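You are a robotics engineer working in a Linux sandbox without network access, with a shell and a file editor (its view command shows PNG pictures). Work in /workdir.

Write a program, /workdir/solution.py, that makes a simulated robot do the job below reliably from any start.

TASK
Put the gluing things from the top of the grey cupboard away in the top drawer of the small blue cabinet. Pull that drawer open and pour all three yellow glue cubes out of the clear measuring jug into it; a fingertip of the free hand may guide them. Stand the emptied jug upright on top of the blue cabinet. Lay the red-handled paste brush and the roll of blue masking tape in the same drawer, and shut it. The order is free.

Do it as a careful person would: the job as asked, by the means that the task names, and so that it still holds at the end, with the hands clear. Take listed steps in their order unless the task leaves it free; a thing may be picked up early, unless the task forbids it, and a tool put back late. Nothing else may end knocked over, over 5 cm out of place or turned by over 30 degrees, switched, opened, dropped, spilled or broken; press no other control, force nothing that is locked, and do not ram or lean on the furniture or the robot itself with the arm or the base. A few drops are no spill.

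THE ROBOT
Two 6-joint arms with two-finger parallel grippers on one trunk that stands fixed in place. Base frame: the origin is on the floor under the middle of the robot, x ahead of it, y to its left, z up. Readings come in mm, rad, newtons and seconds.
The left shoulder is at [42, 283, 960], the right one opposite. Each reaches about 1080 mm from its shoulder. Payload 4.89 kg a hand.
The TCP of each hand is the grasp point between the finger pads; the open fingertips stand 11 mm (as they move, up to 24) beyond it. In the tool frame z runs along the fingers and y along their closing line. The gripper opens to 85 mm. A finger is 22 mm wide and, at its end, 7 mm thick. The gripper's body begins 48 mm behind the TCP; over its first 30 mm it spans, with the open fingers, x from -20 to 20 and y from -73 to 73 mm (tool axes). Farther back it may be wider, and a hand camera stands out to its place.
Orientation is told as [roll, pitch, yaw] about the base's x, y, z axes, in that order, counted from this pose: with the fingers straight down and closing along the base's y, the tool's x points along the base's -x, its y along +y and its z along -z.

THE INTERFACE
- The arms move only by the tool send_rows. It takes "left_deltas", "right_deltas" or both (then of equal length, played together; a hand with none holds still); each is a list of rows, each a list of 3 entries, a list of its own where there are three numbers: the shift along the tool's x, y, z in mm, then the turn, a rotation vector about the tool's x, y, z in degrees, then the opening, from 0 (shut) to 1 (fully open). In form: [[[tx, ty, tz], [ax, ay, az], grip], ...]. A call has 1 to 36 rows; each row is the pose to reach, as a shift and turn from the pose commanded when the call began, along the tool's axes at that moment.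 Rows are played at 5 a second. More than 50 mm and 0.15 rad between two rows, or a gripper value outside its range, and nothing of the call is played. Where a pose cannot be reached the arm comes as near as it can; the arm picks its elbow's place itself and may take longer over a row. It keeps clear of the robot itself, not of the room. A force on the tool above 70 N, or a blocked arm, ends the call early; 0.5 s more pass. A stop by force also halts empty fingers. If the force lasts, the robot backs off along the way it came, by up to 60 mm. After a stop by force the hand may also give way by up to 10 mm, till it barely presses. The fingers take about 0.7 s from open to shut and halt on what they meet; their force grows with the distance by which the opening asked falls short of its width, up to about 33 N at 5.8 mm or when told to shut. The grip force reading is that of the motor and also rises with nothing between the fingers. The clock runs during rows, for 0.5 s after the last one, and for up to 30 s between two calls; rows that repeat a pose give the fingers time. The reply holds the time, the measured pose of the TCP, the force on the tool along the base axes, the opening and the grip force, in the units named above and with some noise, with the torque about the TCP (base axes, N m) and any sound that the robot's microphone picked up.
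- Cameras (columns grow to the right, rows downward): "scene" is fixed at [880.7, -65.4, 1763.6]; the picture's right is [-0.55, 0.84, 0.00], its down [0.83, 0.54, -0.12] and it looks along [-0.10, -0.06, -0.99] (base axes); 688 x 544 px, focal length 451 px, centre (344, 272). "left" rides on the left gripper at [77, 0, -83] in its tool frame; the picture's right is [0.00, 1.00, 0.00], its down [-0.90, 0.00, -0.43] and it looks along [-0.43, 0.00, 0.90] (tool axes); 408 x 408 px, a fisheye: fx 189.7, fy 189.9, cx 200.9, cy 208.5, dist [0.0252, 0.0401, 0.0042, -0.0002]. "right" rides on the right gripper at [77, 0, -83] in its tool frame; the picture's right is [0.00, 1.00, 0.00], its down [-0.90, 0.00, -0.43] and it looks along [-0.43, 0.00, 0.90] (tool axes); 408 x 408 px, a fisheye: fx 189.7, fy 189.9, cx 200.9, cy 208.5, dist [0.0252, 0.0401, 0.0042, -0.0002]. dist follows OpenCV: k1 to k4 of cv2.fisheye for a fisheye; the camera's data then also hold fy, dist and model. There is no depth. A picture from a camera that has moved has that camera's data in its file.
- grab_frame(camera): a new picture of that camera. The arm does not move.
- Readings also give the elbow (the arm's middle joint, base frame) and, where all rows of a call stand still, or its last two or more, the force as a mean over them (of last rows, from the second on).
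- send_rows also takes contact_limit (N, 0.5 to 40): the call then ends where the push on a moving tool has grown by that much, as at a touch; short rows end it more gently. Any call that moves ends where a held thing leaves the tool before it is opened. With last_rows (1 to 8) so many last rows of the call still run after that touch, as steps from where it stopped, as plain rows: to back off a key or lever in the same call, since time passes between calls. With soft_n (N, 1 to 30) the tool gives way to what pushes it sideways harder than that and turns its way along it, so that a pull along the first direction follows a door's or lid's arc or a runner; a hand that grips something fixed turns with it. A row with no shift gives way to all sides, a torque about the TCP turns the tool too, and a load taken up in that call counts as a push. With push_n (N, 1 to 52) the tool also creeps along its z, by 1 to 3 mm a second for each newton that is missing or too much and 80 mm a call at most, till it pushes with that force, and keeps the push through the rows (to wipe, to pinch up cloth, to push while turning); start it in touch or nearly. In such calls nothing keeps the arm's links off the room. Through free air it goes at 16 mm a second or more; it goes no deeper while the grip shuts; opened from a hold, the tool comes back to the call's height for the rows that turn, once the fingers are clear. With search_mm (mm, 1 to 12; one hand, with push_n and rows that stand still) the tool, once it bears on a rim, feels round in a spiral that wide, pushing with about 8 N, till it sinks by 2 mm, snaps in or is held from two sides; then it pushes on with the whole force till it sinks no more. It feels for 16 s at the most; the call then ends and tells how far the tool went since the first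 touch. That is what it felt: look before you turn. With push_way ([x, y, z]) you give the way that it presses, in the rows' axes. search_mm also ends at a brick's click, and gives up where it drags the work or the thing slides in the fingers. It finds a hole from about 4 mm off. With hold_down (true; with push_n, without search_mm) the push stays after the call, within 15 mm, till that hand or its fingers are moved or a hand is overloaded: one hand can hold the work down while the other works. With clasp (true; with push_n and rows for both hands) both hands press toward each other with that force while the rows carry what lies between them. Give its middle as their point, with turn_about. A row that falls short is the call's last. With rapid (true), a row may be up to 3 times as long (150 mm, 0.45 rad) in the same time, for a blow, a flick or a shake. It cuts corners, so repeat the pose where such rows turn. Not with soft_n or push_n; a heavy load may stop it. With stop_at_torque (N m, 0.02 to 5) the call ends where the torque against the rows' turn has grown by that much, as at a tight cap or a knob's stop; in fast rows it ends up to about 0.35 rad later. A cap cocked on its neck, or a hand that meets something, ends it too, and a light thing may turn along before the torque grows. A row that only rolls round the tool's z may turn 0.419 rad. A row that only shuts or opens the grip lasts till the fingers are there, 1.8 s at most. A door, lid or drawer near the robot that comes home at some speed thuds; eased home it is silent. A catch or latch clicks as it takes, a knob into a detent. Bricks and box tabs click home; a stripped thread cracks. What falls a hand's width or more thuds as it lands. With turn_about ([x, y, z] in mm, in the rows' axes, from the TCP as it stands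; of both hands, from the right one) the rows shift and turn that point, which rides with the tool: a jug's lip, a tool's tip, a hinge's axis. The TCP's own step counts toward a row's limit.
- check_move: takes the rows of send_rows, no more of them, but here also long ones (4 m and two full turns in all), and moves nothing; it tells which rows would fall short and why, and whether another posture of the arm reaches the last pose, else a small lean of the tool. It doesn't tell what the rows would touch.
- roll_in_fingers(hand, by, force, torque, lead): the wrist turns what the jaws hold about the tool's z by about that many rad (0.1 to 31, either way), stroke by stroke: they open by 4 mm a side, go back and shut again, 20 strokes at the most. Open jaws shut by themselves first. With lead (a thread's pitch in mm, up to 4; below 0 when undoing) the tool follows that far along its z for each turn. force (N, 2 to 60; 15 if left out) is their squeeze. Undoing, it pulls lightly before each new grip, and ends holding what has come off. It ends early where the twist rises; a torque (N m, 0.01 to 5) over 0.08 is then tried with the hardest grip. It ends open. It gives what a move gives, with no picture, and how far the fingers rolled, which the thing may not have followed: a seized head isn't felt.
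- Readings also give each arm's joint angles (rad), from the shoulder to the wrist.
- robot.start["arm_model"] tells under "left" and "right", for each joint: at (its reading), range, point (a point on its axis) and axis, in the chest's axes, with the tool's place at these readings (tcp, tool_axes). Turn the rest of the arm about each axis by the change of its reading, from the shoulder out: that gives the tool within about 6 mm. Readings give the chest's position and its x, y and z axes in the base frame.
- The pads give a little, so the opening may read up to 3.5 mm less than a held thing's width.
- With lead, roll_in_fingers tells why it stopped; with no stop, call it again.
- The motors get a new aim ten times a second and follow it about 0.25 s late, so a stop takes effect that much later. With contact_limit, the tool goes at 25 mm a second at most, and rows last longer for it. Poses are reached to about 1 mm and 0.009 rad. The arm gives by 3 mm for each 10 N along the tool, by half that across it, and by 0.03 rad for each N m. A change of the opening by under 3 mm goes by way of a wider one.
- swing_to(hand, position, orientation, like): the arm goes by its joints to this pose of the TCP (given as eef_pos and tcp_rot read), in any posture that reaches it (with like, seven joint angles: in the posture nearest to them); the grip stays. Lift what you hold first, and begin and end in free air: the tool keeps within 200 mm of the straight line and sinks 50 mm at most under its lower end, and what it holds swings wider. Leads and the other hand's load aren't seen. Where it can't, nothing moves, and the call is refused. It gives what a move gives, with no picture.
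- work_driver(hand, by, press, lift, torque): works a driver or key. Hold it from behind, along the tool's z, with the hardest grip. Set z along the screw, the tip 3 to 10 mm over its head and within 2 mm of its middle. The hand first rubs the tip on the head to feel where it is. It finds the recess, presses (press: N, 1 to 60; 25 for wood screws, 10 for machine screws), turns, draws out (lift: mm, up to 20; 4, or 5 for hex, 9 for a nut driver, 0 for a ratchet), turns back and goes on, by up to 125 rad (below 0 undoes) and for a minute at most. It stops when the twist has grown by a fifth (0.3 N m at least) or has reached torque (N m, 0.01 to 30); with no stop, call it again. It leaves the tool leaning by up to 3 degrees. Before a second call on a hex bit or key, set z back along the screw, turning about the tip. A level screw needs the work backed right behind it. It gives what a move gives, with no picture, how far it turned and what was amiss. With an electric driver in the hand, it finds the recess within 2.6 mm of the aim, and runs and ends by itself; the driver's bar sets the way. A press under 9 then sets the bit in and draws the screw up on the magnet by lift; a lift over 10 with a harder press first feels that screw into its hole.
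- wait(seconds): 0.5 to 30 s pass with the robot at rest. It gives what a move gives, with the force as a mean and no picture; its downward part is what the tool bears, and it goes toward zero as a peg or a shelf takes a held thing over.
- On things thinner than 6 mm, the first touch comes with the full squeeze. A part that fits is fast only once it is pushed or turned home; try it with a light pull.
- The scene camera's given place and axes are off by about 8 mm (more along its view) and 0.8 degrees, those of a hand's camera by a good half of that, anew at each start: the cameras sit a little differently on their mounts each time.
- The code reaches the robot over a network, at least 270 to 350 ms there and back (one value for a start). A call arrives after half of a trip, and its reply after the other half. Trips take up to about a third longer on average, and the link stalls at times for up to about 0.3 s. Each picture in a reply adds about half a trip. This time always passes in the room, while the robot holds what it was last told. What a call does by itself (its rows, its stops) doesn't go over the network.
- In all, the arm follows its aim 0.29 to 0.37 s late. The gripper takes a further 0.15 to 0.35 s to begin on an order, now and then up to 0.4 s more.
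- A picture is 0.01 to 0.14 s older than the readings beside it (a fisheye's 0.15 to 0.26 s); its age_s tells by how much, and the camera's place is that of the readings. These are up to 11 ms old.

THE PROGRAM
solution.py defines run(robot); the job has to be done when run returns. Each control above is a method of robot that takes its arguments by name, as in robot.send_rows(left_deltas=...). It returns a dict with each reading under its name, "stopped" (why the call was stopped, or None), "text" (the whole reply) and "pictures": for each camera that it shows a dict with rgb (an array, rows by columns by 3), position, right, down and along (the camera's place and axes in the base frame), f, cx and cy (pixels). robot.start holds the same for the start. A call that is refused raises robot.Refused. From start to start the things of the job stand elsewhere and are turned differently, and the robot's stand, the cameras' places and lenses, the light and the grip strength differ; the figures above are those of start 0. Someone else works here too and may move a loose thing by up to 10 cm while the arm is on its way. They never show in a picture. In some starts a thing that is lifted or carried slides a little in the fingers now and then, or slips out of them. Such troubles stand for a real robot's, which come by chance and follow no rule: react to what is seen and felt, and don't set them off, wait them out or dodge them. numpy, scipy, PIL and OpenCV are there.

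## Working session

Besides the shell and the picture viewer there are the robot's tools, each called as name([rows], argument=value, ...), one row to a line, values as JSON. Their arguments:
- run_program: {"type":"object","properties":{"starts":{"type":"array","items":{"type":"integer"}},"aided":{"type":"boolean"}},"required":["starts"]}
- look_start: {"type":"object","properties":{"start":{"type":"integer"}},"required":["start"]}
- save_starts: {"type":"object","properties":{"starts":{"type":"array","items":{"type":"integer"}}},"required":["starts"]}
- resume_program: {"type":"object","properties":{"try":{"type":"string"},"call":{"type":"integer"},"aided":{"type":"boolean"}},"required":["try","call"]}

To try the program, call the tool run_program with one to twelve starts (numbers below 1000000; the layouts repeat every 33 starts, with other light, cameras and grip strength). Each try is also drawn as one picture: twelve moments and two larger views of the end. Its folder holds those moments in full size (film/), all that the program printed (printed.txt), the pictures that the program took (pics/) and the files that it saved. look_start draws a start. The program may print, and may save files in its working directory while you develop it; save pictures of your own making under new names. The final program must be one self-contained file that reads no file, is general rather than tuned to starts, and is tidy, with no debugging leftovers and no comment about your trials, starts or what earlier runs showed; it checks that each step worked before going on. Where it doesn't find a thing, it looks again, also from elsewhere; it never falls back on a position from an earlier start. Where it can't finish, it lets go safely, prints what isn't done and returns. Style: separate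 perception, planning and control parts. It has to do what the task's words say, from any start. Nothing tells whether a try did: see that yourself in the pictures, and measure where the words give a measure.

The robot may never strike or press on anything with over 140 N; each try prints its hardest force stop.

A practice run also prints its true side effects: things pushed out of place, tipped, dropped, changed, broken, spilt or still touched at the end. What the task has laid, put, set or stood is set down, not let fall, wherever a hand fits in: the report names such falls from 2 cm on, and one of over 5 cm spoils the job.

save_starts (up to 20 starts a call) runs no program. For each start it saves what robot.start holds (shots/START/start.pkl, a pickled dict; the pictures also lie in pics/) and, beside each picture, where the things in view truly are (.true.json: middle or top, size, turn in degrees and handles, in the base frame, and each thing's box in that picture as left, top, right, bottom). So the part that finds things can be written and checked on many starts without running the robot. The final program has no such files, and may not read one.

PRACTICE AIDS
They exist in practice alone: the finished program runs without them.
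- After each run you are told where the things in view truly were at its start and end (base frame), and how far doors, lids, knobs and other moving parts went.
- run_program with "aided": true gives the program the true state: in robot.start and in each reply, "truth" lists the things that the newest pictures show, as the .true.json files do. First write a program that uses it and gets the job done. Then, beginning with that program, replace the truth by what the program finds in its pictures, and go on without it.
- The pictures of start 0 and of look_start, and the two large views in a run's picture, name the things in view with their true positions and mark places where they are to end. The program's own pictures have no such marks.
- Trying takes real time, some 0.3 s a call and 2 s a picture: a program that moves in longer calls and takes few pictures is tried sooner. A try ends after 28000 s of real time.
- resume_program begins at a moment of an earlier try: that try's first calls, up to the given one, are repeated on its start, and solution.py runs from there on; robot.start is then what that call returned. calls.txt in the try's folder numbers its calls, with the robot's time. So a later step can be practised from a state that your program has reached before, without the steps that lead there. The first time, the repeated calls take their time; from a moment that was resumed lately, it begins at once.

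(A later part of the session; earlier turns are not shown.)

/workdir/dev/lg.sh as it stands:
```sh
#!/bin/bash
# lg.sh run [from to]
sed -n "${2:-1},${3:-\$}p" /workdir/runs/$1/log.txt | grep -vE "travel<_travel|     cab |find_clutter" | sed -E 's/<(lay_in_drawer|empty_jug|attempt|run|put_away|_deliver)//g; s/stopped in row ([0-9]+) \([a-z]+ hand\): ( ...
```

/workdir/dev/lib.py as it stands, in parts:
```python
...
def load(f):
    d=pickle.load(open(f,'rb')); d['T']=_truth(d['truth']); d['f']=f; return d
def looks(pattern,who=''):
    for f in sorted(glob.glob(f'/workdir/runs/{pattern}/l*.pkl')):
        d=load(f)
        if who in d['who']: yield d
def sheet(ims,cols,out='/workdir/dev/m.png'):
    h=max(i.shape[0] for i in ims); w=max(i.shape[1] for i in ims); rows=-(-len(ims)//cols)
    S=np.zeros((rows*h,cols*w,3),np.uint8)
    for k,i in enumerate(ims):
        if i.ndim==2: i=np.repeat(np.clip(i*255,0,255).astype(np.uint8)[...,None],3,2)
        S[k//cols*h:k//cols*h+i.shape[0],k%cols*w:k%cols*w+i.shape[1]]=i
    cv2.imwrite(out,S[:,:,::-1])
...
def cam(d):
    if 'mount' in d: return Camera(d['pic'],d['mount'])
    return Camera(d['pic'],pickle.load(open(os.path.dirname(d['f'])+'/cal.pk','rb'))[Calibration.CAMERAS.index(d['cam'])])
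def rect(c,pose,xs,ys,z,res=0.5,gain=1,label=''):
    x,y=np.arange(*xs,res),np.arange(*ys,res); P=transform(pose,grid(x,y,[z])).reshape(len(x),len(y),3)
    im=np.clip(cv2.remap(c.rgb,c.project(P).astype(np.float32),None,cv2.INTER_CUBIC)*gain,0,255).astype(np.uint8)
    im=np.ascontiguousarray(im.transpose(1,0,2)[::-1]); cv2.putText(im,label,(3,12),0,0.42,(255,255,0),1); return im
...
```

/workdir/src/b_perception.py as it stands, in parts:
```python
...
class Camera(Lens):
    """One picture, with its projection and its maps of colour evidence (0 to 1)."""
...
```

run_program(starts=[0,2,4,7,9,10,11,12,14,17,27,21], aided=true)

```text
start 0: the program ran to its end; ended at 470 s after 124 calls; force stops 0; side effects: none; picture: runs/013_start0/film.png
truly, at the start (base frame, mm): top drawer middle [813.0, 220.0, 537.0], slid to 0.0 (shut 0.0, open 315.0); measuring jug middle [854.0, -165.0, 872.0], turned -90.0 degrees; jelly glue cube middle [842.0, -130.0, 816.0], turned 90.0 degrees; jelly glue cube middle [842.0, -170.0, 816.0], turned 90.0 degrees; jelly glue cube middle [878.0, -150.0, 816.0], turned 90.0 degrees; drawer cabinet top top [895.0, 220.0, 620.0], turned -90.0 degrees; paste brush middle [860.0, -438.0, 808.0], turned -167.0 degrees; masking tape middle [1019.0, -277.0, 812.0], turned 149.0 degrees
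truly, at the end (base frame, mm): top drawer middle [813.0, 220.0, 537.0], slid to -0.0 (shut 0.0, open 315.0); measuring jug middle [871.0, 183.0, 692.0], turned -82.0 degrees; jelly glue cube middle [760.0, 232.0, 527.0], turned -93.0 degrees; jelly glue cube middle [782.0, 169.0, 531.0], turned 76.0 degrees; jelly glue cube middle [750.0, 293.0, 531.0], turned 166.0 degrees; drawer cabinet top top [895.0, 220.0, 620.0], turned -90.0 degrees
truly, parts that move: top drawer slides from 0 (shut) to 315 (open) mm: 0 at the start, 0 to 302.5 on the way, -0 at the end; second drawer slides from 0 (shut) to 315 (open) mm: 0 at the start, 0 to 0 on the way, 0 at the end; third drawer slides from 0 (shut) to 315 (open) mm: 0 at the start, 0 to 0 on the way, 0 at the end; fourth drawer slides from 0 (shut) to 315 (open) mm: 0 at the start, 0 to 0 on the way, 0 at the end; left low cupboard door turns from 0 (shut) to 108 (open) degrees: 0 at the start, 0 to 0 on the way, 0 at the end; fifth drawer slides from 0 (shut) to 315 (open) mm: 0 at the start, 0 to 0 on the way, 0 at the end
Setback: the brush is no longer where it was.
The job is done.

start 2: the program ran to its end; ended at 449 s after 124 calls; force stops 0; side effects: none; picture: runs/013_start2/film.png
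truly, at the start (base frame, mm): top drawer middle [863.0, 170.0, 537.0], slid to 0.0 (shut 0.0, open 315.0); measuring jug middle [870.0, -244.0, 872.0], turned -90.0 degrees; jelly glue cube middle [858.0, -209.0, 816.0], turned 90.0 degrees; jelly glue cube middle [858.0, -249.0, 816.0], turned 90.0 degrees; jelly glue cube middle [894.0, -229.0, 816.0], turned 90.0 degrees; drawer cabinet top top [945.0, 170.0, 620.0], turned -90.0 degrees; paste brush middle [832.0, -503.0, 808.0], turned 165.0 degrees; masking tape middle [1078.0, -237.0, 812.0], turned 23.0 degrees
truly, at the end (base frame, mm): top drawer middle [863.0, 170.0, 537.0], slid to -0.0 (shut 0.0, open 315.0); measuring jug middle [901.0, 156.0, 692.0], turned -72.0 degrees; jelly glue cube middle [856.0, 215.0, 527.0], turned -139.0 degrees; jelly glue cube middle [786.0, 231.0, 527.0], turned 110.0 degrees; jelly glue cube middle [875.0, 248.0, 531.0], turned -160.0 degrees; drawer cabinet top top [945.0, 170.0, 620.0], turned -90.0 degrees; masking tape middle [974.0, 195.0, 528.0], turned 49.0 degrees
truly, parts that move: top drawer slides from 0 (shut) to 315 (open) mm: 0 at the start, 0 to 299.2 on the way, -0 at the end; second drawer slides from 0 (shut) to 315 (open) mm: 0 at the start, 0 to 0 on the way, 0 at the end; third drawer slides from 0 (shut) to 315 (open) mm: 0 at the start, 0 to 0 on the way, 0 at the end; fourth drawer slides from 0 (shut) to 315 (open) mm: 0 at the start, 0 to 0 on the way, 0 at the end; left low cupboard door turns from 0 (shut) to 108 (open) degrees: 0 at the start, 0 to 0 on the way, 0 at the end; fifth drawer slides from 0 (shut) to 315 (open) mm: 0 at the start, 0 to 0 on the way, 0 at the end; right low cupboard door turns from 0 (shut) to 108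 (open) degrees: 0 at the start, 0 to 0 on the way, 0 at the end
Setback: the tape is no longer where it was.
The job is done.

start 4: the program ran to its end; ended at 483 s after 132 calls; force stops 0; side effects: none; picture: runs/013_start4/film.png
truly, at the start (base frame, mm): top drawer middle [813.0, 120.0, 537.0], slid to 0.0 (shut 0.0, open 315.0); measuring jug middle [868.0, -265.0, 872.0], turned -90.0 degrees; jelly glue cube middle [856.0, -230.0, 816.0], turned 90.0 degrees; jelly glue cube middle [856.0, -270.0, 816.0], turned 90.0 degrees; jelly glue cube middle [892.0, -250.0, 816.0], turned 90.0 degrees; drawer cabinet top top [895.0, 120.0, 620.0], turned -90.0 degrees; paste brush middle [932.0, -627.0, 808.0], turned 7.0 degrees; masking tape middle [1019.0, -446.0, 812.0], turned 43.0 degrees
truly, at the end (base frame, mm): top drawer middle [813.0, 120.0, 537.0], slid to -0.0 (shut 0.0, open 315.0); measuring jug middle [895.0, 128.0, 692.0], turned -94.0 degrees; drawer cabinet top top [895.0, 120.0, 620.0], turned -90.0 degrees
truly, parts that move: top drawer slides from 0 (shut) to 315 (open) mm: 0 at the start, 0 to 298.6 on the way, -0 at the end; second drawer slides from 0 (shut) to 315 (open) mm: 0 at the start, 0 to 0 on the way, 0 at the end; third drawer slides from 0 (shut) to 315 (open) mm: 0 at the start, 0 to 0 on the way, 0 at the end; fourth drawer slides from 0 (shut) to 315 (open) mm: 0 at the start, 0 to 0 on the way, 0 at the end; left low cupboard door turns from 0 (shut) to 108 (open) degrees: 0 at the start, 0 to 0 on the way, 0 at the end; fifth drawer slides from 0 (shut) to 315 (open) mm: 0 at the start, 0 to 0 on the way, 0 at the end
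Setback: the tape is no longer where it was.
The job is done.

start 7: the program ran to its end; ended at 479 s after 126 calls; force stops 0; side effects: none; picture: runs/013_start7/film.png
truly, at the start (base frame, mm): top drawer middle [813.0, 170.0, 537.0], slid to 0.0 (shut 0.0, open 315.0); measuring jug middle [877.0, -215.0, 872.0], turned -90.0 degrees; jelly glue cube middle [865.0, -180.0, 816.0], turned 90.0 degrees; jelly glue cube middle [865.0, -220.0, 816.0], turned 90.0 degrees; jelly glue cube middle [901.0, -200.0, 816.0], turned 90.0 degrees; drawer cabinet top top [895.0, 170.0, 620.0], turned -90.0 degrees; paste brush middle [777.0, -541.0, 808.0], turned -158.0 degrees; masking tape middle [1020.0, -422.0, 812.0], turned 177.0 degrees
truly, at the end (base frame, mm): top drawer middle [813.0, 170.0, 537.0], slid to -0.0 (shut 0.0, open 315.0); measuring jug middle [993.0, 145.0, 692.0], turned -83.0 degrees; drawer cabinet top top [895.0, 170.0, 620.0], turned -90.0 degrees
truly, parts that move: top drawer slides from 0 (shut) to 315 (open) mm: 0 at the start, 0 to 298.4 on the way, -0 at the end; second drawer slides from 0 (shut) to 315 (open) mm: 0 at the start, 0 to 0 on the way, 0 at the end; third drawer slides from 0 (shut) to 315 (open) mm: 0 at the start, 0 to 0 on the way, 0 at the end; fourth drawer slides from 0 (shut) to 315 (open) mm: 0 at the start, 0 to 0 on the way, 0 at the end; left low cupboard door turns from 0 (shut) to 108 (open) degrees: 0 at the start, 0 to 0 on the way, 0 at the end; fifth drawer slides from 0 (shut) to 315 (open) mm: 0 at the start, 0 to 0 on the way, 0 at the end; right low cupboard door turns from 0 (shut) to 108 (open) degrees: 0 at the start, 0 to 0 on the way, 0 at the end
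The job is done.

start 9: the program ran to its end; ended at 511 s after 136 calls; force stops 0; side effects: none; picture: runs/013_start9/film.png
truly, at the start (base frame, mm): top drawer middle [765.0, -455.0, 537.0], slid to 0.0 (shut 0.0, open 315.0); measuring jug middle [542.0, -689.0, 872.0], turned -135.0 degrees; jelly glue cube middle [558.0, -656.0, 816.0], turned 45.0 degrees; jelly glue cube middle [529.0, -684.0, 816.0], turned 45.0 degrees; jelly glue cube middle [569.0, -695.0, 816.0], turned 45.0 degrees; drawer cabinet top top [824.0, -513.0, 620.0], turned -135.0 degrees; paste brush middle [428.0, -1033.0, 808.0], turned -28.0 degrees; masking tape middle [471.0, -873.0, 812.0], turned 63.0 degrees
truly, at the end (base frame, mm): 
truly, parts that move: top drawer slides from 0 (shut) to 315 (open) mm: 0 at the start, 0 to 302.3 on the way, 10.8 at the end; second drawer slides from 0 (shut) to 315 (open) mm: 0 at the start, 0 to 0 on the way, 0 at the end; third drawer slides from 0 (shut) to 315 (open) mm: 0 at the start, 0 to 0 on the way, 0 at the end; fourth drawer slides from 0 (shut) to 315 (open) mm: 0 at the start, 0 to 0 on the way, 0 at the end; left low cupboard door turns from 0 (shut) to 108 (open) degrees: 0 at the start, 0 to 0 on the way, 0 at the end; fifth drawer slides from 0 (shut) to 315 (open) mm: 0 at the start, 0 to 0 on the way, 0 at the end
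Setback: the brush is no longer where it was.
The job is done.

start 10: the program ran to its end; ended at 435 s after 116 calls; force stops 0; side effects: none; picture: runs/013_start10/film.png
truly, at the start (base frame, mm): top drawer middle [813.0, 20.0, 537.0], slid to 0.0 (shut 0.0, open 315.0); measuring jug middle [820.0, -320.0, 872.0], turned -90.0 degrees; jelly glue cube middle [808.0, -286.0, 816.0], turned 90.0 degrees; jelly glue cube middle [808.0, -326.0, 816.0], turned 90.0 degrees; jelly glue cube middle [844.0, -306.0, 816.0], turned 90.0 degrees; drawer cabinet top top [895.0, 20.0, 620.0], turned -90.0 degrees; paste brush middle [895.0, -630.0, 808.0], turned 35.0 degrees; masking tape middle [1044.0, -402.0, 812.0], turned -11.0 degrees
truly, at the end (base frame, mm): top drawer middle [813.0, 20.0, 537.0], slid to -0.0 (shut 0.0, open 315.0); measuring jug middle [891.0, 2.0, 692.0], turned -107.0 degrees; drawer cabinet top top [895.0, 20.0, 620.0], turned -90.0 degrees
truly, parts that move: top drawer slides from 0 (shut) to 315 (open) mm: 0 at the start, 0 to 300.1 on the way, -0 at the end; second drawer slides from 0 (shut) to 315 (open) mm: 0 at the start, 0 to 0 on the way, 0 at the end; third drawer slides from 0 (shut) to 315 (open) mm: 0 at the start, 0 to 0 on the way, 0 at the end; fourth drawer slides from 0 (shut) to 315 (open) mm: 0 at the start, 0 to 0 on the way, 0 at the end; left low cupboard door turns from 0 (shut) to 108 (open) degrees: 0 at the start, 0 to 0 on the way, 0 at the end; fifth drawer slides from 0 (shut) to 315 (open) mm: 0 at the start, 0 to 0 on the way, 0 at the end
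The job is done.

start 11: the program ran to its end; ended at 458 s after 114 calls; force stops 0; side effects: none; picture: runs/013_start11/film.png
truly, at the start (base frame, mm): top drawer middle [813.0, 270.0, 537.0], slid to 0.0 (shut 0.0, open 315.0); measuring jug middle [879.0, -115.0, 872.0], turned -90.0 degrees; jelly glue cube middle [867.0, -80.0, 816.0], turned 90.0 degrees; jelly glue cube middle [867.0, -120.0, 816.0], turned 90.0 degrees; jelly glue cube middle [903.0, -100.0, 816.0], turned 90.0 degrees; drawer cabinet top top [895.0, 270.0, 620.0], turned -90.0 degrees; paste brush middle [973.0, -450.0, 808.0], turned -151.0 degrees; masking tape middle [1024.0, -211.0, 812.0], turned -11.0 degrees
truly, at the end (base frame, mm): 
truly, parts that move: top drawer slides from 0 (shut) to 315 (open) mm: 0 at the start, 0 to 301.7 on the way, 13.5 at the end; second drawer slides from 0 (shut) to 315 (open) mm: 0 at the start, 0 to 0 on the way, 0 at the end; third drawer slides from 0 (shut) to 315 (open) mm: 0 at the start, 0 to 0 on the way, 0 at the end; fourth drawer slides from 0 (shut) to 315 (open) mm: 0 at the start, 0 to 0 on the way, 0 at the end; left low cupboard door turns from 0 (shut) to 108 (open) degrees: 0 at the start, 0 to 0 on the way, 0 at the end; fifth drawer slides from 0 (shut) to 315 (open) mm: 0 at the start, 0 to 0 on the way, 0 at the end
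The job is done.

start 12: the program ran to its end; ended at 452 s after 118 calls; force stops 0; side effects: none; picture: runs/013_start12/film.png
truly, at the start (base frame, mm): top drawer middle [813.0, 220.0, 537.0], slid to 0.0 (shut 0.0, open 315.0); measuring jug middle [820.0, -210.0, 872.0], turned -90.0 degrees; jelly glue cube middle [808.0, -175.0, 816.0], turned 90.0 degrees; jelly glue cube middle [808.0, -215.0, 816.0], turned 90.0 degrees; jelly glue cube middle [844.0, -195.0, 816.0], turned 90.0 degrees; drawer cabinet top top [895.0, 220.0, 620.0], turned -90.0 degrees; paste brush middle [805.0, -400.0, 808.0], turned -33.0 degrees; masking tape middle [1031.0, -477.0, 812.0], turned -21.0 degrees
truly, at the end (base frame, mm): 
truly, parts that move: top drawer slides from 0 (shut) to 315 (open) mm: 0 at the start, 0 to 301.7 on the way, 13 at the end; second drawer slides from 0 (shut) to 315 (open) mm: 0 at the start, 0 to 0 on the way, 0 at the end; third drawer slides from 0 (shut) to 315 (open) mm: 0 at the start, 0 to 0 on the way, 0 at the end; fourth drawer slides from 0 (shut) to 315 (open) mm: 0 at the start, 0 to 0 on the way, 0 at the end; left low cupboard door turns from 0 (shut) to 108 (open) degrees: 0 at the start, 0 to 0 on the way, 0 at the end; fifth drawer slides from 0 (shut) to 315 (open) mm: 0 at the start, 0 to 0 on the way, 0 at the end; right low cupboard door turns from 0 (shut) to 108 (open) degrees: 0 at the start, 0 to 0 on the way, 0 at the end
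The job is done.

start 14: the program ran to its end; ended at 587 s after 165 calls; force stops 0; side effects: none; picture: runs/013_start14/film.png
truly, at the start (base frame, mm): top drawer middle [813.0, 120.0, 537.0], slid to 0.0 (shut 0.0, open 315.0); measuring jug middle [757.0, -264.0, 872.0], turned -90.0 degrees; jelly glue cube middle [745.0, -230.0, 816.0], turned 90.0 degrees; jelly glue cube middle [745.0, -270.0, 816.0], turned 90.0 degrees; jelly glue cube middle [781.0, -250.0, 816.0], turned 90.0 degrees; drawer cabinet top top [895.0, 120.0, 620.0], turned -90.0 degrees; paste brush middle [861.0, -612.0, 808.0], turned 0.0 degrees; masking tape middle [964.0, -481.0, 812.0], turned 127.0 degrees
truly, at the end (base frame, mm): top drawer middle [813.0, 120.0, 537.0], slid to -0.0 (shut 0.0, open 315.0); measuring jug middle [867.0, 140.0, 692.0], turned -97.0 degrees; drawer cabinet top top [895.0, 120.0, 620.0], turned -90.0 degrees
truly, parts that move: top drawer slides from 0 (shut) to 315 (open) mm: 0 at the start, 0 to 300.8 on the way, -0 at the end; second drawer slides from 0 (shut) to 315 (open) mm: 0 at the start, 0 to 0 on the way, 0 at the end; third drawer slides from 0 (shut) to 315 (open) mm: 0 at the start, 0 to 0 on the way, 0 at the end; fourth drawer slides from 0 (shut) to 315 (open) mm: 0 at the start, 0 to 0 on the way, 0 at the end; left low cupboard door turns from 0 (shut) to 108 (open) degrees: 0 at the start, 0 to 0 on the way, 0 at the end; fifth drawer slides from 0 (shut) to 315 (open) mm: 0 at the start, 0 to 0 on the way, 0 at the end; right low cupboard door turns from 0 (shut) to 108 (open) degrees: 0 at the start, 0 to 0 on the way, 0 at the end
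Setback: the brush is not rightly in the fingers.
Setback: the brush is no longer where it was.
Setback: the right arm did not get there: stopped in row 11 (right hand): the held thing left the tool; the commanded pose is now the measured one.
The job is done.

start 17: the program ran to its end; ended at 482 s after 117 calls; force stops 0; side effects: none; picture: runs/013_start17/film.png
truly, at the start (base frame, mm): top drawer middle [863.0, 220.0, 537.0], slid to 0.0 (shut 0.0, open 315.0); measuring jug middle [870.0, -123.0, 872.0], turned -90.0 degrees; jelly glue cube middle [858.0, -89.0, 816.0], turned 90.0 degrees; jelly glue cube middle [858.0, -129.0, 816.0], turned 90.0 degrees; jelly glue cube middle [894.0, -109.0, 816.0], turned 90.0 degrees; drawer cabinet top top [945.0, 220.0, 620.0], turned -90.0 degrees; paste brush middle [782.0, -592.0, 808.0], turned 76.0 degrees; masking tape middle [848.0, -380.0, 812.0], turned -122.0 degrees
truly, at the end (base frame, mm): top drawer middle [863.0, 220.0, 537.0], slid to -0.0 (shut 0.0, open 315.0); measuring jug middle [835.0, 185.0, 692.0], turned -96.0 degrees; jelly glue cube middle [835.0, 244.0, 531.0], turned 1.0 degrees; jelly glue cube middle [784.0, 251.0, 531.0], turned 178.0 degrees; jelly glue cube middle [797.0, 292.0, 527.0], turned 131.0 degrees; drawer cabinet top top [945.0, 220.0, 620.0], turned -90.0 degrees
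truly, parts that move: top drawer slides from 0 (shut) to 315 (open) mm: 0 at the start, 0 to 301 on the way, -0 at the end; second drawer slides from 0 (shut) to 315 (open) mm: 0 at the start, 0 to 0 on the way, 0 at the end; third drawer slides from 0 (shut) to 315 (open) mm: 0 at the start, 0 to 0 on the way, 0 at the end; fourth drawer slides from 0 (shut) to 315 (open) mm: 0 at the start, 0 to 0 on the way, 0 at the end; left low cupboard door turns from 0 (shut) to 108 (open) degrees: 0 at the start, 0 to 0 on the way, 0 at the end; fifth drawer slides from 0 (shut) to 315 (open) mm: 0 at the start, 0 to 0 on the way, 0 at the end; right low cupboard door turns from 0 (shut) to 108 (open) degrees: 0 at the start, 0 to 0 on the way, 0 at the end
The job is done.

start 27: the program ran to its end; ended at 489 s after 131 calls; force stops 0; side effects: none; picture: runs/013_start27/film.png
truly, at the start (base frame, mm): top drawer middle [713.0, 120.0, 537.0], slid to 0.0 (shut 0.0, open 315.0); measuring jug middle [795.0, -264.0, 872.0], turned -90.0 degrees; jelly glue cube middle [783.0, -230.0, 816.0], turned 90.0 degrees; jelly glue cube middle [783.0, -270.0, 816.0], turned 90.0 degrees; jelly glue cube middle [819.0, -250.0, 816.0], turned 90.0 degrees; drawer cabinet top top [795.0, 120.0, 620.0], turned -90.0 degrees; paste brush middle [745.0, -589.0, 808.0], turned -13.0 degrees; masking tape middle [915.0, -438.0, 812.0], turned 73.0 degrees
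truly, at the end (base frame, mm): top drawer middle [713.0, 120.0, 537.0], slid to -0.0 (shut 0.0, open 315.0); measuring jug middle [788.0, 71.0, 692.0], turned -95.0 degrees; drawer cabinet top top [795.0, 120.0, 620.0], turned -90.0 degrees
truly, parts that move: top drawer slides from 0 (shut) to 315 (open) mm: 0 at the start, 0 to 305 on the way, -0 at the end; second drawer slides from 0 (shut) to 315 (open) mm: 0 at the start, 0 to 0 on the way, 0 at the end; third drawer slides from 0 (shut) to 315 (open) mm: 0 at the start, 0 to 0 on the way, 0 at the end; fourth drawer slides from 0 (shut) to 315 (open) mm: 0 at the start, 0 to 0 on the way, 0 at the end; left low cupboard door turns from 0 (shut) to 108 (open) degrees: 0 at the start, 0 to 0 on the way, 0 at the end; fifth drawer slides from 0 (shut) to 315 (open) mm: 0 at the start, 0 to 0 on the way, 0 at the end; right low cupboard door turns from 0 (shut) to 108 (open) degrees: 0 at the start, 0 to 0 on the way, 0 at the end
The job is done.

start 21: the program ran to its end; ended at 440 s after 119 calls; force stops 0; side effects: none; picture: runs/013_start21/film.png
truly, at the start (base frame, mm): top drawer middle [863.0, 270.0, 537.0], slid to 0.0 (shut 0.0, open 315.0); measuring jug middle [809.0, -115.0, 872.0], turned -90.0 degrees; jelly glue cube middle [797.0, -80.0, 816.0], turned 90.0 degrees; jelly glue cube middle [797.0, -120.0, 816.0], turned 90.0 degrees; jelly glue cube middle [833.0, -100.0, 816.0], turned 90.0 degrees; drawer cabinet top top [945.0, 270.0, 620.0], turned -90.0 degrees; paste brush middle [834.0, -320.0, 808.0], turned -169.0 degrees; masking tape middle [1049.0, -424.0, 812.0], turned -94.0 degrees
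truly, at the end (base frame, mm): top drawer middle [863.0, 270.0, 537.0], slid to -0.0 (shut 0.0, open 315.0); measuring jug middle [933.0, 316.0, 692.0], turned -107.0 degrees; jelly glue cube middle [949.0, 351.0, 531.0], turned -179.0 degrees; jelly glue cube middle [915.0, 340.0, 527.0], turned 57.0 degrees; jelly glue cube middle [997.0, 342.0, 527.0], turned 110.0 degrees; drawer cabinet top top [945.0, 270.0, 620.0], turned -90.0 degrees
truly, parts that move: top drawer slides from 0 (shut) to 315 (open) mm: 0 at the start, 0 to 298.8 on the way, -0 at the end; second drawer slides from 0 (shut) to 315 (open) mm: 0 at the start, 0 to 0 on the way, 0 at the end; third drawer slides from 0 (shut) to 315 (open) mm: 0 at the start, 0 to 0 on the way, 0 at the end; fourth drawer slides from 0 (shut) to 315 (open) mm: 0 at the start, 0 to 0 on the way, 0 at the end; left low cupboard door turns from 0 (shut) to 108 (open) degrees: 0 at the start, 0 to 0 on the way, 0 at the end; fifth drawer slides from 0 (shut) to 315 (open) mm: 0 at the start, 0 to 0 on the way, 0 at the end; right low cupboard door turns from 0 (shut) to 108 (open) degrees: 0 at the start, 0 to 0 on the way, 0 at the end
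The job is done.
```

```bash
cd /workdir; for s in 9 11 12 10; do echo == $s; dev/lg.sh 013_start$s | tail -9; done; echo; for r in runs/01[123]*; do echo -n "$(basename $r) "; grep "look.*_survey_front<shut" $r/log.txt | tail -1 | awk '{printf "%s ", $NF}'; grep find_opening $r/log.txt | tail -1| awk '{printf "%s ", $2}'; grep "feel<shut" $r/log.txt | tail -1 | sed -E 's/.* F (\[[^]]*\]).*\] ?(stopped in row [0-9]+)?.*/\1/' ; done
```

```text
== 9
     found brush [606,-237,516] -56 err (0.5,1.6,0.2)
     found tape [515,-245,516] -45 err (-1.2,-0.5,-162.0)
128 t466.5 r send 1 grip<_come_before<shut_drawer [400,-88,689] w 0.1 F [-0.1,0.2,-1.0] T [-0.03,-0.02,0.02] 
129 t472.1 r send 3 feel<_run_in<shut_drawer [444,-130,599] w 0.1 F [0.1,0.3,0.1] T [-0.01,0.03,0.0] 
130 t485.6 r send 27 feel<shut_drawer [662,-350,598] w 0.1 F [-0.4,-0.2,0.2] T [0.0,0.01,-0.01] 
131 t488.3 r send 11 feel<shut_drawer [670,-357,598] w 0.1 F [-0.6,0.5,-0.7] T [0.03,0.01,-0.02] STOP 9 the force on the tool change
132 t490.6 r send 6 move<_leave<shut_drawer [623,-313,688] w 0.1 F [0.0,0.4,-0.3] T [0.0,0.01,0.0] 
134 look right _survey_front<shut_drawer  
     find_opening 2.0 0.1s
== 11
     found brush [535,266,516] -138 
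     found tape [610,232,516] 0 
105 t407.1 r send 1 grip<_come_before<shut_drawer [342,269,711] w 0.1 F [0.5,0.4,-0.7] T [0.03,-0.04,0.0] 
106 t412.4 r send 3 feel<_run_in<shut_drawer [362,269,602] w 0.1 F [-1.1,0.3,-0.2] T [-0.03,0.04,0.01] 
107 t425.3 r send 27 feel<shut_drawer [659,269,599] w 0.1 F [0.3,-0.2,-0.1] T [0.01,-0.02,0.01] 
108 t428.1 r send 11 feel<shut_drawer [672,270,598] w 0.1 F [-0.3,-1.1,-0.4] T [0.0,0.0,-0.01] STOP 10 the force on the tool change
109 t430.2 r send 6 move<_leave<shut_drawer [610,269,688] w 0.1 F [0.6,1.0,0.2] T [-0.01,-0.02,-0.01] 
111 look right _survey_front<shut_drawer  
     find_opening 1.0 0.1s
== 12
     found brush [524,208,516] -144 err (-0.1,-0.2,-0.2)
     found tape [621,182,516] 0 err (1.4,0.6,40.1)
109 t401.1 r send 1 grip<_come_before<shut_drawer [347,219,711] w 0.1 F [0.3,-0.8,0.4] T [0.01,-0.01,-0.02] 
110 t406.5 r send 3 feel<_run_in<shut_drawer [365,220,602] w 0.1 F [-0.1,0.5,-0.5] T [0.02,0.02,0.01] 
111 t419.5 r send 27 feel<shut_drawer [663,220,599] w 0.1 F [-0.1,0.5,-0.2] T [-0.01,0.02,0.03] 
112 t422.6 r send 11 feel<shut_drawer [676,220,599] w 0.1 F [-0.2,0.1,-0.4] T [-0.01,0.01,0.02] STOP 11 the force on the tool change
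113 t424.8 r send 6 move<_leave<shut_drawer [610,220,689] w 0.1 F [0.0,-0.3,0.1] T [0.0,0.01,-0.01] 
115 look right _survey_front<shut_drawer  
     find_opening 2.0 0.1s
== 10
     found brush [520,15,516] 43 err (0.5,1.3,0.4)
     found tape [623,-6,516] 0 err (1.7,1.8,50.2)
105 t380.5 r send 1 grip<_come_before<shut_drawer [322,22,702] w 0.0 F [0.2,0.5,-0.7] T [0.0,0.02,0.0] 
106 t386.0 r send 3 feel<_run_in<shut_drawer [363,19,602] w 0.0 F [0.3,-0.1,0.5] T [-0.02,0.01,0.01] 
107 t399.1 r send 27 feel<shut_drawer [663,20,598] w 0.0 F [-0.6,-0.8,0.1] T [0.0,0.01,-0.02] 
108 t402.1 r send 12 feel<shut_drawer [676,21,599] w 0.0 F [-0.1,-0.7,-0.8] T [0.03,0.0,0.02] STOP 10 the force on the tool change
109 t404.3 r send 6 move<_leave<shut_drawer [613,21,689] w 0.0 F [0.1,-0.8,-0.6] T [-0.01,-0.02,-0.01] 
113 look right _survey_front<shut_drawer jug[896,17,620]73/0 brush[821,14,515]43/0 tape[920,-6,515]-50/0 -0.0
     find_opening 1.0 0.1s

011_start1 -0.0 0.0 [-1.4, 0.1, 0.3]
011_start15 -0.0 1.0 [-1.4, -0.1, 0.2]
011_start24 -0.0 1.0 [-1.1, 0.0, 0.2]
011_start3 -0.0 3.0 [-0.3, 0.1, -0.5]
012_start13 _survey_front<shut_drawer<attempt 2.0 [0.3, 0.1, 0.1]
012_start16 -0.0 1.0 [-0.5, 0.0, -0.2]
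012_start20 -0.0 1.0 [-0.9, 0.0, -0.2]
012_start24 -0.0 1.0 [-0.8, -0.3, -0.8]
012_start25 -0.0 1.0 [-0.9, -0.3, -0.2]
012_start26 -0.0 1.0 [-0.6, -0.3, 0.1]
012_start28 -0.0 1.0 [-0.7, 1.1, -0.1]
012_start30 -0.0 1.0 [-2.0, -0.9, -0.5]
012_start31 -0.0 1.0 [0.4, 0.4, 0.0]
012_start5 -0.0 2.0 [-0.9, -0.1, -0.1]
012_start6 -0.0 3.0 [-1.1, -0.4, -0.3]
012_start8 -0.0 2.0 [-0.6, 0.1, -0.9]
013_start0 -0.0 2.0 [-1.3, 0.3, 0.3]
013_start10 -0.0 1.0 [-0.1, -0.7, -0.8]
013_start11 _survey_front<shut_drawer<attempt 1.0 [-0.3, -1.1, -0.4]
013_start12 _survey_front<shut_drawer<attempt 2.0 [-0.2, 0.1, -0.4]
013_start14 -0.0 1.0 [0.0, -0.2, 0.5]
013_start17 -0.0 1.0 [-0.3, -0.3, 0.0]
013_start2 -0.0 2.0 [0.1, -0.1, -0.2]
013_start21 -0.0 2.0 [-0.6, -0.4, 0.4]
013_start27 -0.0 1.0 [-0.5, -0.2, -0.5]
013_start4 -0.0 2.0 [-1.3, 0.1, -0.1]
013_start7 -0.0 2.0 [-0.9, 0.0, 0.4]
013_start9 _survey_front<shut_drawer<attempt 2.0 [-0.6, 0.5, -0.7]
```

```bash
cd /workdir; tail -12 runs/013_start12/log.txt | cut -c1-330; tail -4 runs/013_start12/calls.txt | cut -c1-300; ls runs/013_start12 | tr '\n' ' '; cat > /tmp/v.py <<'E'
exec(open('/workdir/dev/lib.py').read().split("if __name__")[0])
ims=[]
for r in ('013_start9','013_start11','013_start12','013_start10','012_start13'):
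    ds=list(looks(r,'_survey_front'))
    for d in (ds[0],ds[-1]):
        c=cam(d); ims.append(rect(c,d['layout']['cabinet'],(-290,-140),(-160,160),596,0.55,1.6,r[4:]+' '+d['f'][-7:-4]))
sheet(ims,5)
E
python3 /tmp/v.py
```

```text
109 t401.1 r send 1 grip<_come_before<shut_drawer [347, 219, 711] w 0.1 F [0.3, -0.8, 0.4] T [0.01, -0.01, -0.02] 
110 t406.5 r send 3 feel<_run_in<shut_drawer [365, 220, 602] w 0.1 F [-0.1, 0.5, -0.5] T [0.02, 0.02, 0.01] 
111 t419.5 r send 27 feel<shut_drawer<attempt [663, 220, 599] w 0.1 F [-0.1, 0.5, -0.2] T [-0.01, 0.02, 0.03] 
112 t422.6 r send 11 feel<shut_drawer<attempt [676, 220, 599] w 0.1 F [-0.2, 0.1, -0.4] T [-0.01, 0.01, 0.02] stopped in row 11 (right hand): the force on the tool changed by as much as was asked; the commanded pose now  heard: click
113 t424.8 r send 6 move<_leave<shut_drawer [610, 220, 689] w 0.1 F [0.0, -0.3, 0.1] T [0.0, 0.01, -0.01] 
114 t431.4 r send 27 move<travel<_travel [728, 152, 859] w 0.1 F [-0.3, -0.1, -0.2] T [-0.04, -0.04, 0.02] 
115 look right _survey_front<shut_drawer<attempt  
     cab [894.0, 220.0] 
     find_opening 2.0 0.1s
116 t439.3 r send 27 move<travel<_travel [788, -263, 1008] w 0.1 F [-0.4, 0.3, -0.1] T [-0.05, 0.04, -0.03] 
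117 t445.7 r send 27 move<travel<_travel [611, -564, 1101] w 0.1 F [-0.4, 0.3, 0.0] T [-0.01, 0.0, 0.03] 
118 t451.8 r send 26 move<travel<_travel [370, -655, 1112] w 0.1 F [0.3, 1.1, 0.1] T [0.01, 0.0, 0.04] 
115 431.8 s grab_frame
116 439.3 s send_rows
117 445.7 s send_rows
118 451.8 s send_rows
calls.txt film film.png l001.pkl l002.pkl l003.pkl l007.pkl l019.pkl l028.pkl l030.pkl l036.pkl l038.pkl l040.pkl l059.pkl l061.pkl l066.pkl l070.pkl l072.pkl l074.pkl l085.pkl l088.pkl l091.pkl l093.pkl l095.pkl l107.pkl l115.pkl log.txt pics printed.txt solution.py 
```

View /workdir/dev/m.png

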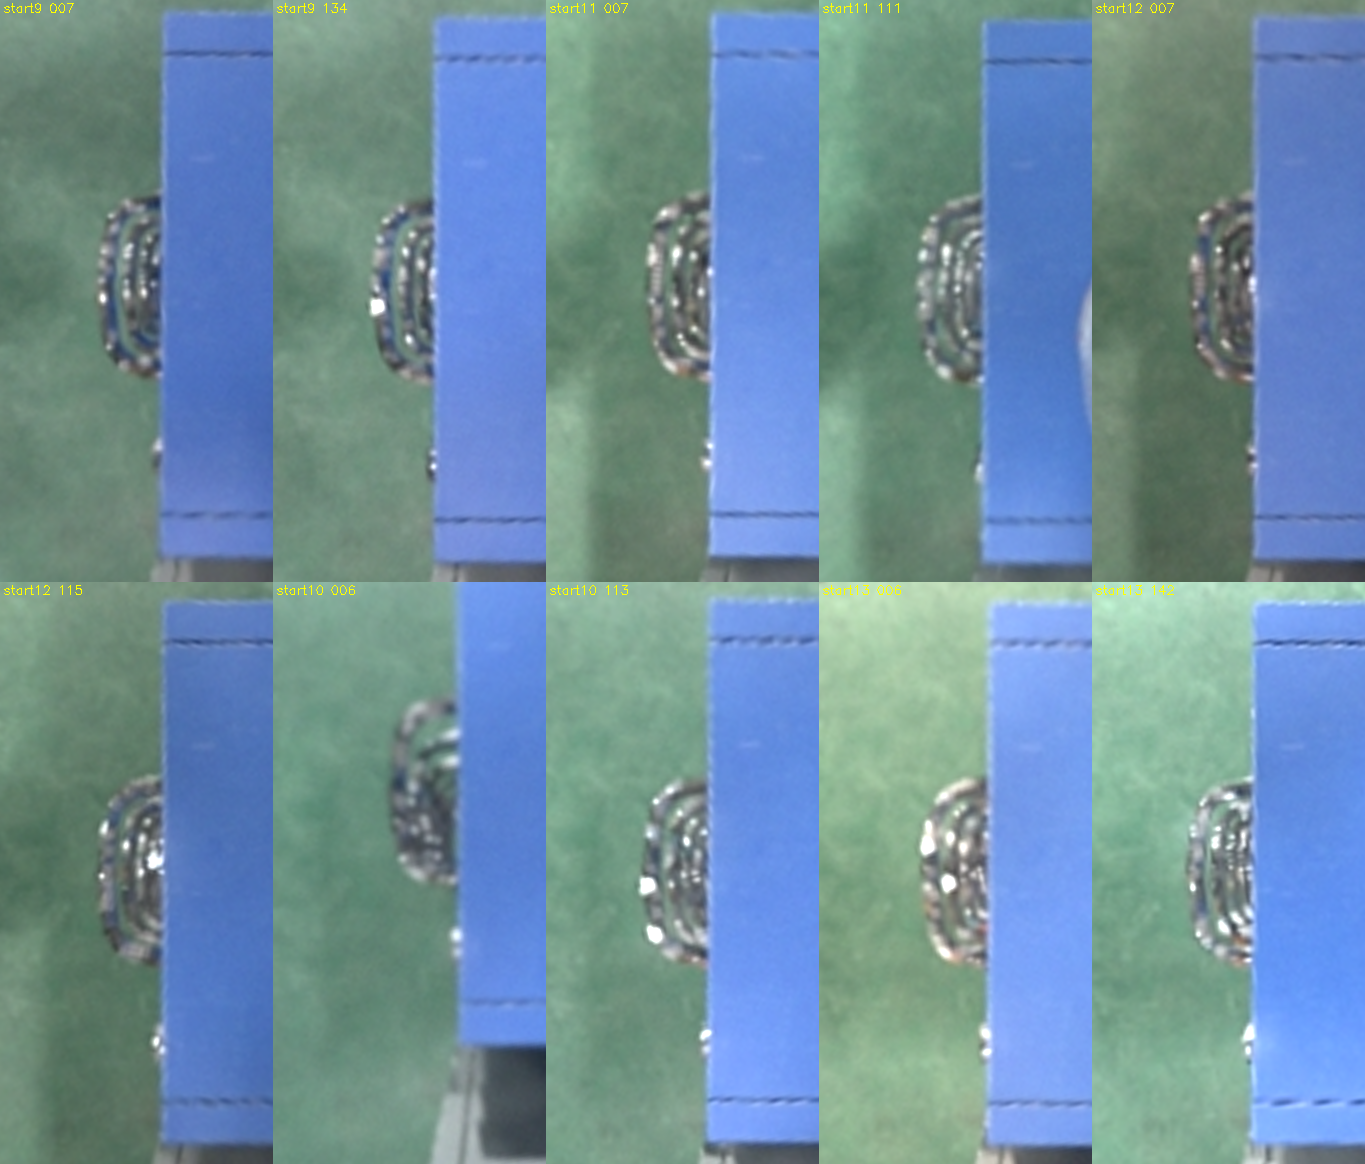

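View /workdir/runs/013_start12/film.png

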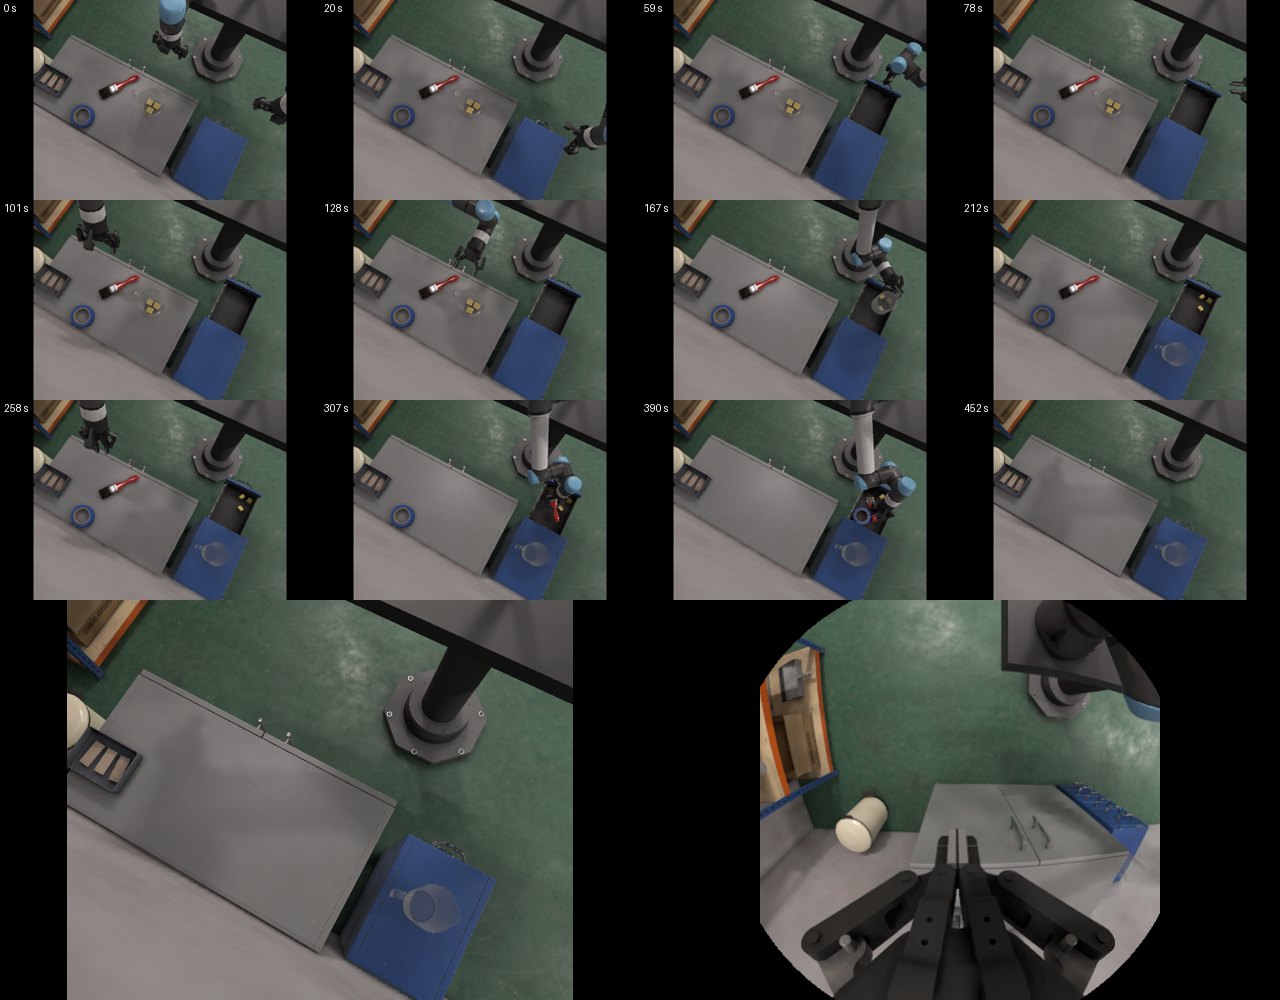

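```bash
cd /workdir; ls -la runs/013_start12/film runs/013_start10/film | cut -c24-; ls runs/013_start12/pics | tail -8; cat > /tmp/v.py <<'E'
exec(open('/workdir/dev/lib.py').read().split("if __name__")[0])
for r in ('013_start9','013_start11','013_start12','012_start13','013_start10'):
    print(r,[(d['f'][-7:-4],len(d['truth']) if d['truth'] is not None else None) for d in looks(r)][-9:])
E
python3 /tmp/v.py
```

```text
t   4096 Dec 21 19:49 .
t   4096 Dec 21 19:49 ..
t 215798 Jan  1  1970 00_0s.png
t 194161 Jan  1  1970 01_19s.png
t 192237 Jan  1  1970 02_42s.png
t 194022 Jan  1  1970 03_77s.png
t 194379 Jan  1  1970 04_100s.png
t 196759 Jan  1  1970 05_126s.png
t 188017 Jan  1  1970 06_165s.png
t 193879 Jan  1  1970 07_208s.png
t 197946 Jan  1  1970 08_250s.png
t 200072 Jan  1  1970 09_305s.png
t 186934 Jan  1  1970 10_368s.png
t 196941 Jan  1  1970 11_435s.png



t   4096 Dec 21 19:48 .
t   4096 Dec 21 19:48 ..
t 230490 Jan  1  1970 00_0s.png
t 208440 Jan  1  1970 01_20s.png
t 211296 Jan  1  1970 02_59s.png
t 208635 Jan  1  1970 03_78s.png
t 209327 Jan  1  1970 04_101s.png
t 212437 Jan  1  1970 05_128s.png
t 210086 Jan  1  1970 06_167s.png
t 208167 Jan  1  1970 07_212s.png
t 209683 Jan  1  1970 08_258s.png
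t 207290 Jan  1  1970 09_307s.png
t 206357 Jan  1  1970 10_390s.png
t 219609 Jan  1  1970 11_452s.png
123_right.json
123_right.png
125_right.json
125_right.png
139_right.json
139_right.png
148_right.json
148_right.png
013_start9 [('092', 13), ('094', 13), ('106', 9), ('109', 13), ('112', 13), ('114', 13), ('116', 13), ('126', 9), ('134', 0)]
013_start11 [('070', 13), ('072', 13), ('083', 0), ('086', 0), ('089', 0), ('091', 0), ('093', 0), ('103', 0), ('111', 0)]
013_start12 [('072', 13), ('074', 13), ('085', 9), ('088', 10), ('091', 13), ('093', 13), ('095', 13), ('107', 9), ('115', 0)]
012_start13 [('108', 12), ('111', 9), ('113', 9), ('115', 9), ('119', 9), ('121', 12), ('124', 13), ('128', 9), ('142', 0)]
013_start10 [('065', 13), ('067', 13), ('078', 9), ('081', 12), ('084', 10), ('086', 10), ('088', 10), ('100', 9), ('113', 9)]
```

```bash
cd /workdir; cat > /tmp/v.py <<'E'
exec(open('/workdir/dev/lib.py').read().split("if __name__")[0])
ims=[]
for r in ('013_start9','013_start11','013_start12','013_start10'):
    L=list(looks(r)); d=[d for d in L if d['cam']=='scene'][0]; cab=L[-1]['layout']['cabinet']
    fs=sorted(glob.glob(f'runs/{r}/film/*.png'))
    for f in (fs[0],fs[-1]):
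        p=dict(d['pic']); p['rgb']=cv2.imread(f)[:,:,::-1]; c=Camera(p)
        im=rect(c,cab,(-290,-140),(-160,160),596,0.9,1.6,r[4:]+' '+f[-10:-4]); im[::6,55]=(255,255,0); ims.append(im)
sheet(ims,8)
E
python3 /tmp/v.py; grep -n "look" runs/013_start11/log.txt | cut -c1-150 | tail -12; python3 - <<'E'
import pickle
d=pickle.load(open('/workdir/runs/013_start11/l083.pkl','rb')); print(d['truth'], d['last']['text'][-400:])
E
```

```text
82:60 look left survey_drawer<count_cubes<attempt jug[795, 250, 620]84/0 brush[973, -450, 800]-151/0 tape[1024, -211, 800]-11/0 301.7
90:65 look right survey_cupboard<locate<lay_in_drawer jug[795, 250, 620]84/0 brush[973, -450, 800]-151/0 tape[1024, -211, 800]-11/0 301.7
98:68 look right _track<_take<_deliver jug[795, 250, 620]84/0 brush[973, -450, 800]-151/0 tape[1024, -211, 800]-11/0 301.7
101:70 look right _track<_take<_deliver jug[795, 250, 620]84/0 brush[973, -450, 800]-151/0 tape[1024, -211, 800]-11/0 301.7
104:72 look right _track<_take<_deliver jug[795, 250, 620]84/0 brush[973, -450, 800]-151/0 tape[1024, -211, 800]-11/0 301.7
116:83 look right survey_drawer<locate<_deliver  
123:86 look right survey_cupboard<locate<lay_in_drawer  
130:89 look right _track<_take<_deliver  
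133:91 look right _track<_take<_deliver  
136:93 look right _track<_take<_deliver  
147:103 look right survey_drawer<locate<_deliver  
160:111 look right _survey_front<shut_drawer<attempt  
[] -1.374]
right_contact_force: [0.2, 0.0, 0.0]
right_wrist_torque: [-0.01, 0.0, 0.01]
right_grip_width: 61.9
right_gripper_force: 0.0
right_joint angles: [0.829, 0.752, 0.0, 1.511, 2.517, 1.691, 2.194]
right_elbow: [253.8, -198.5, 1273.5]
right joints allow a turn about the tool's z of: [0.873, -5.236]
chest position: [0.1, -0.1, 959.9]
chest axes: [[1.0, 0.0, 0.0], [0.0, 1.0, 0.0], [0.0, 0.0, 1.0]]
```

View /workdir/dev/m.png

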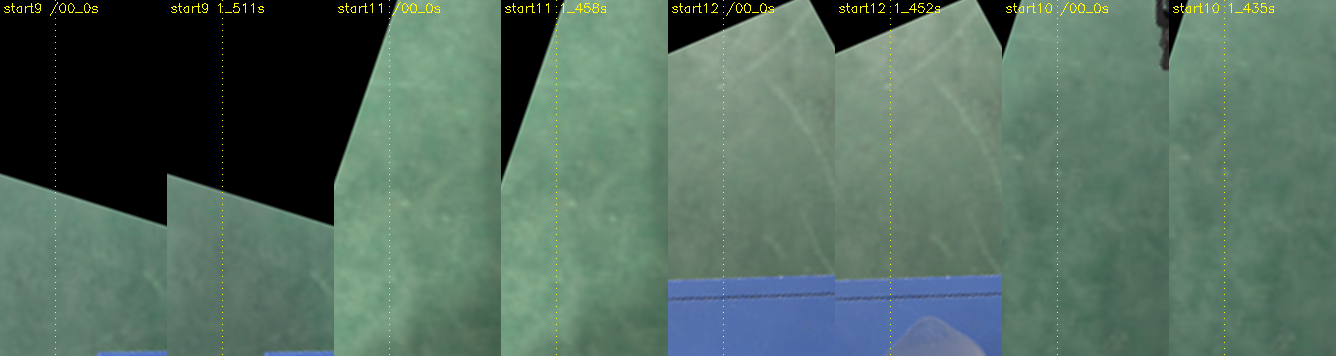

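```bash
cd /workdir; sed -i "s/p\['rgb'\]=cv2.imread(f)\[:,:,::-1\]/raw=cv2.imread(f); print(raw.shape,end=''); p['rgb']=cv2.resize(raw,p['rgb'].shape[1::-1])[:,:,::-1]/" /tmp/v.py; python3 /tmp/v.py
```

```text
(400, 640, 3)(400, 640, 3)(400, 640, 3)(400, 640, 3)(400, 640, 3)(400, 640, 3)(400, 640, 3)(400, 640, 3)
```

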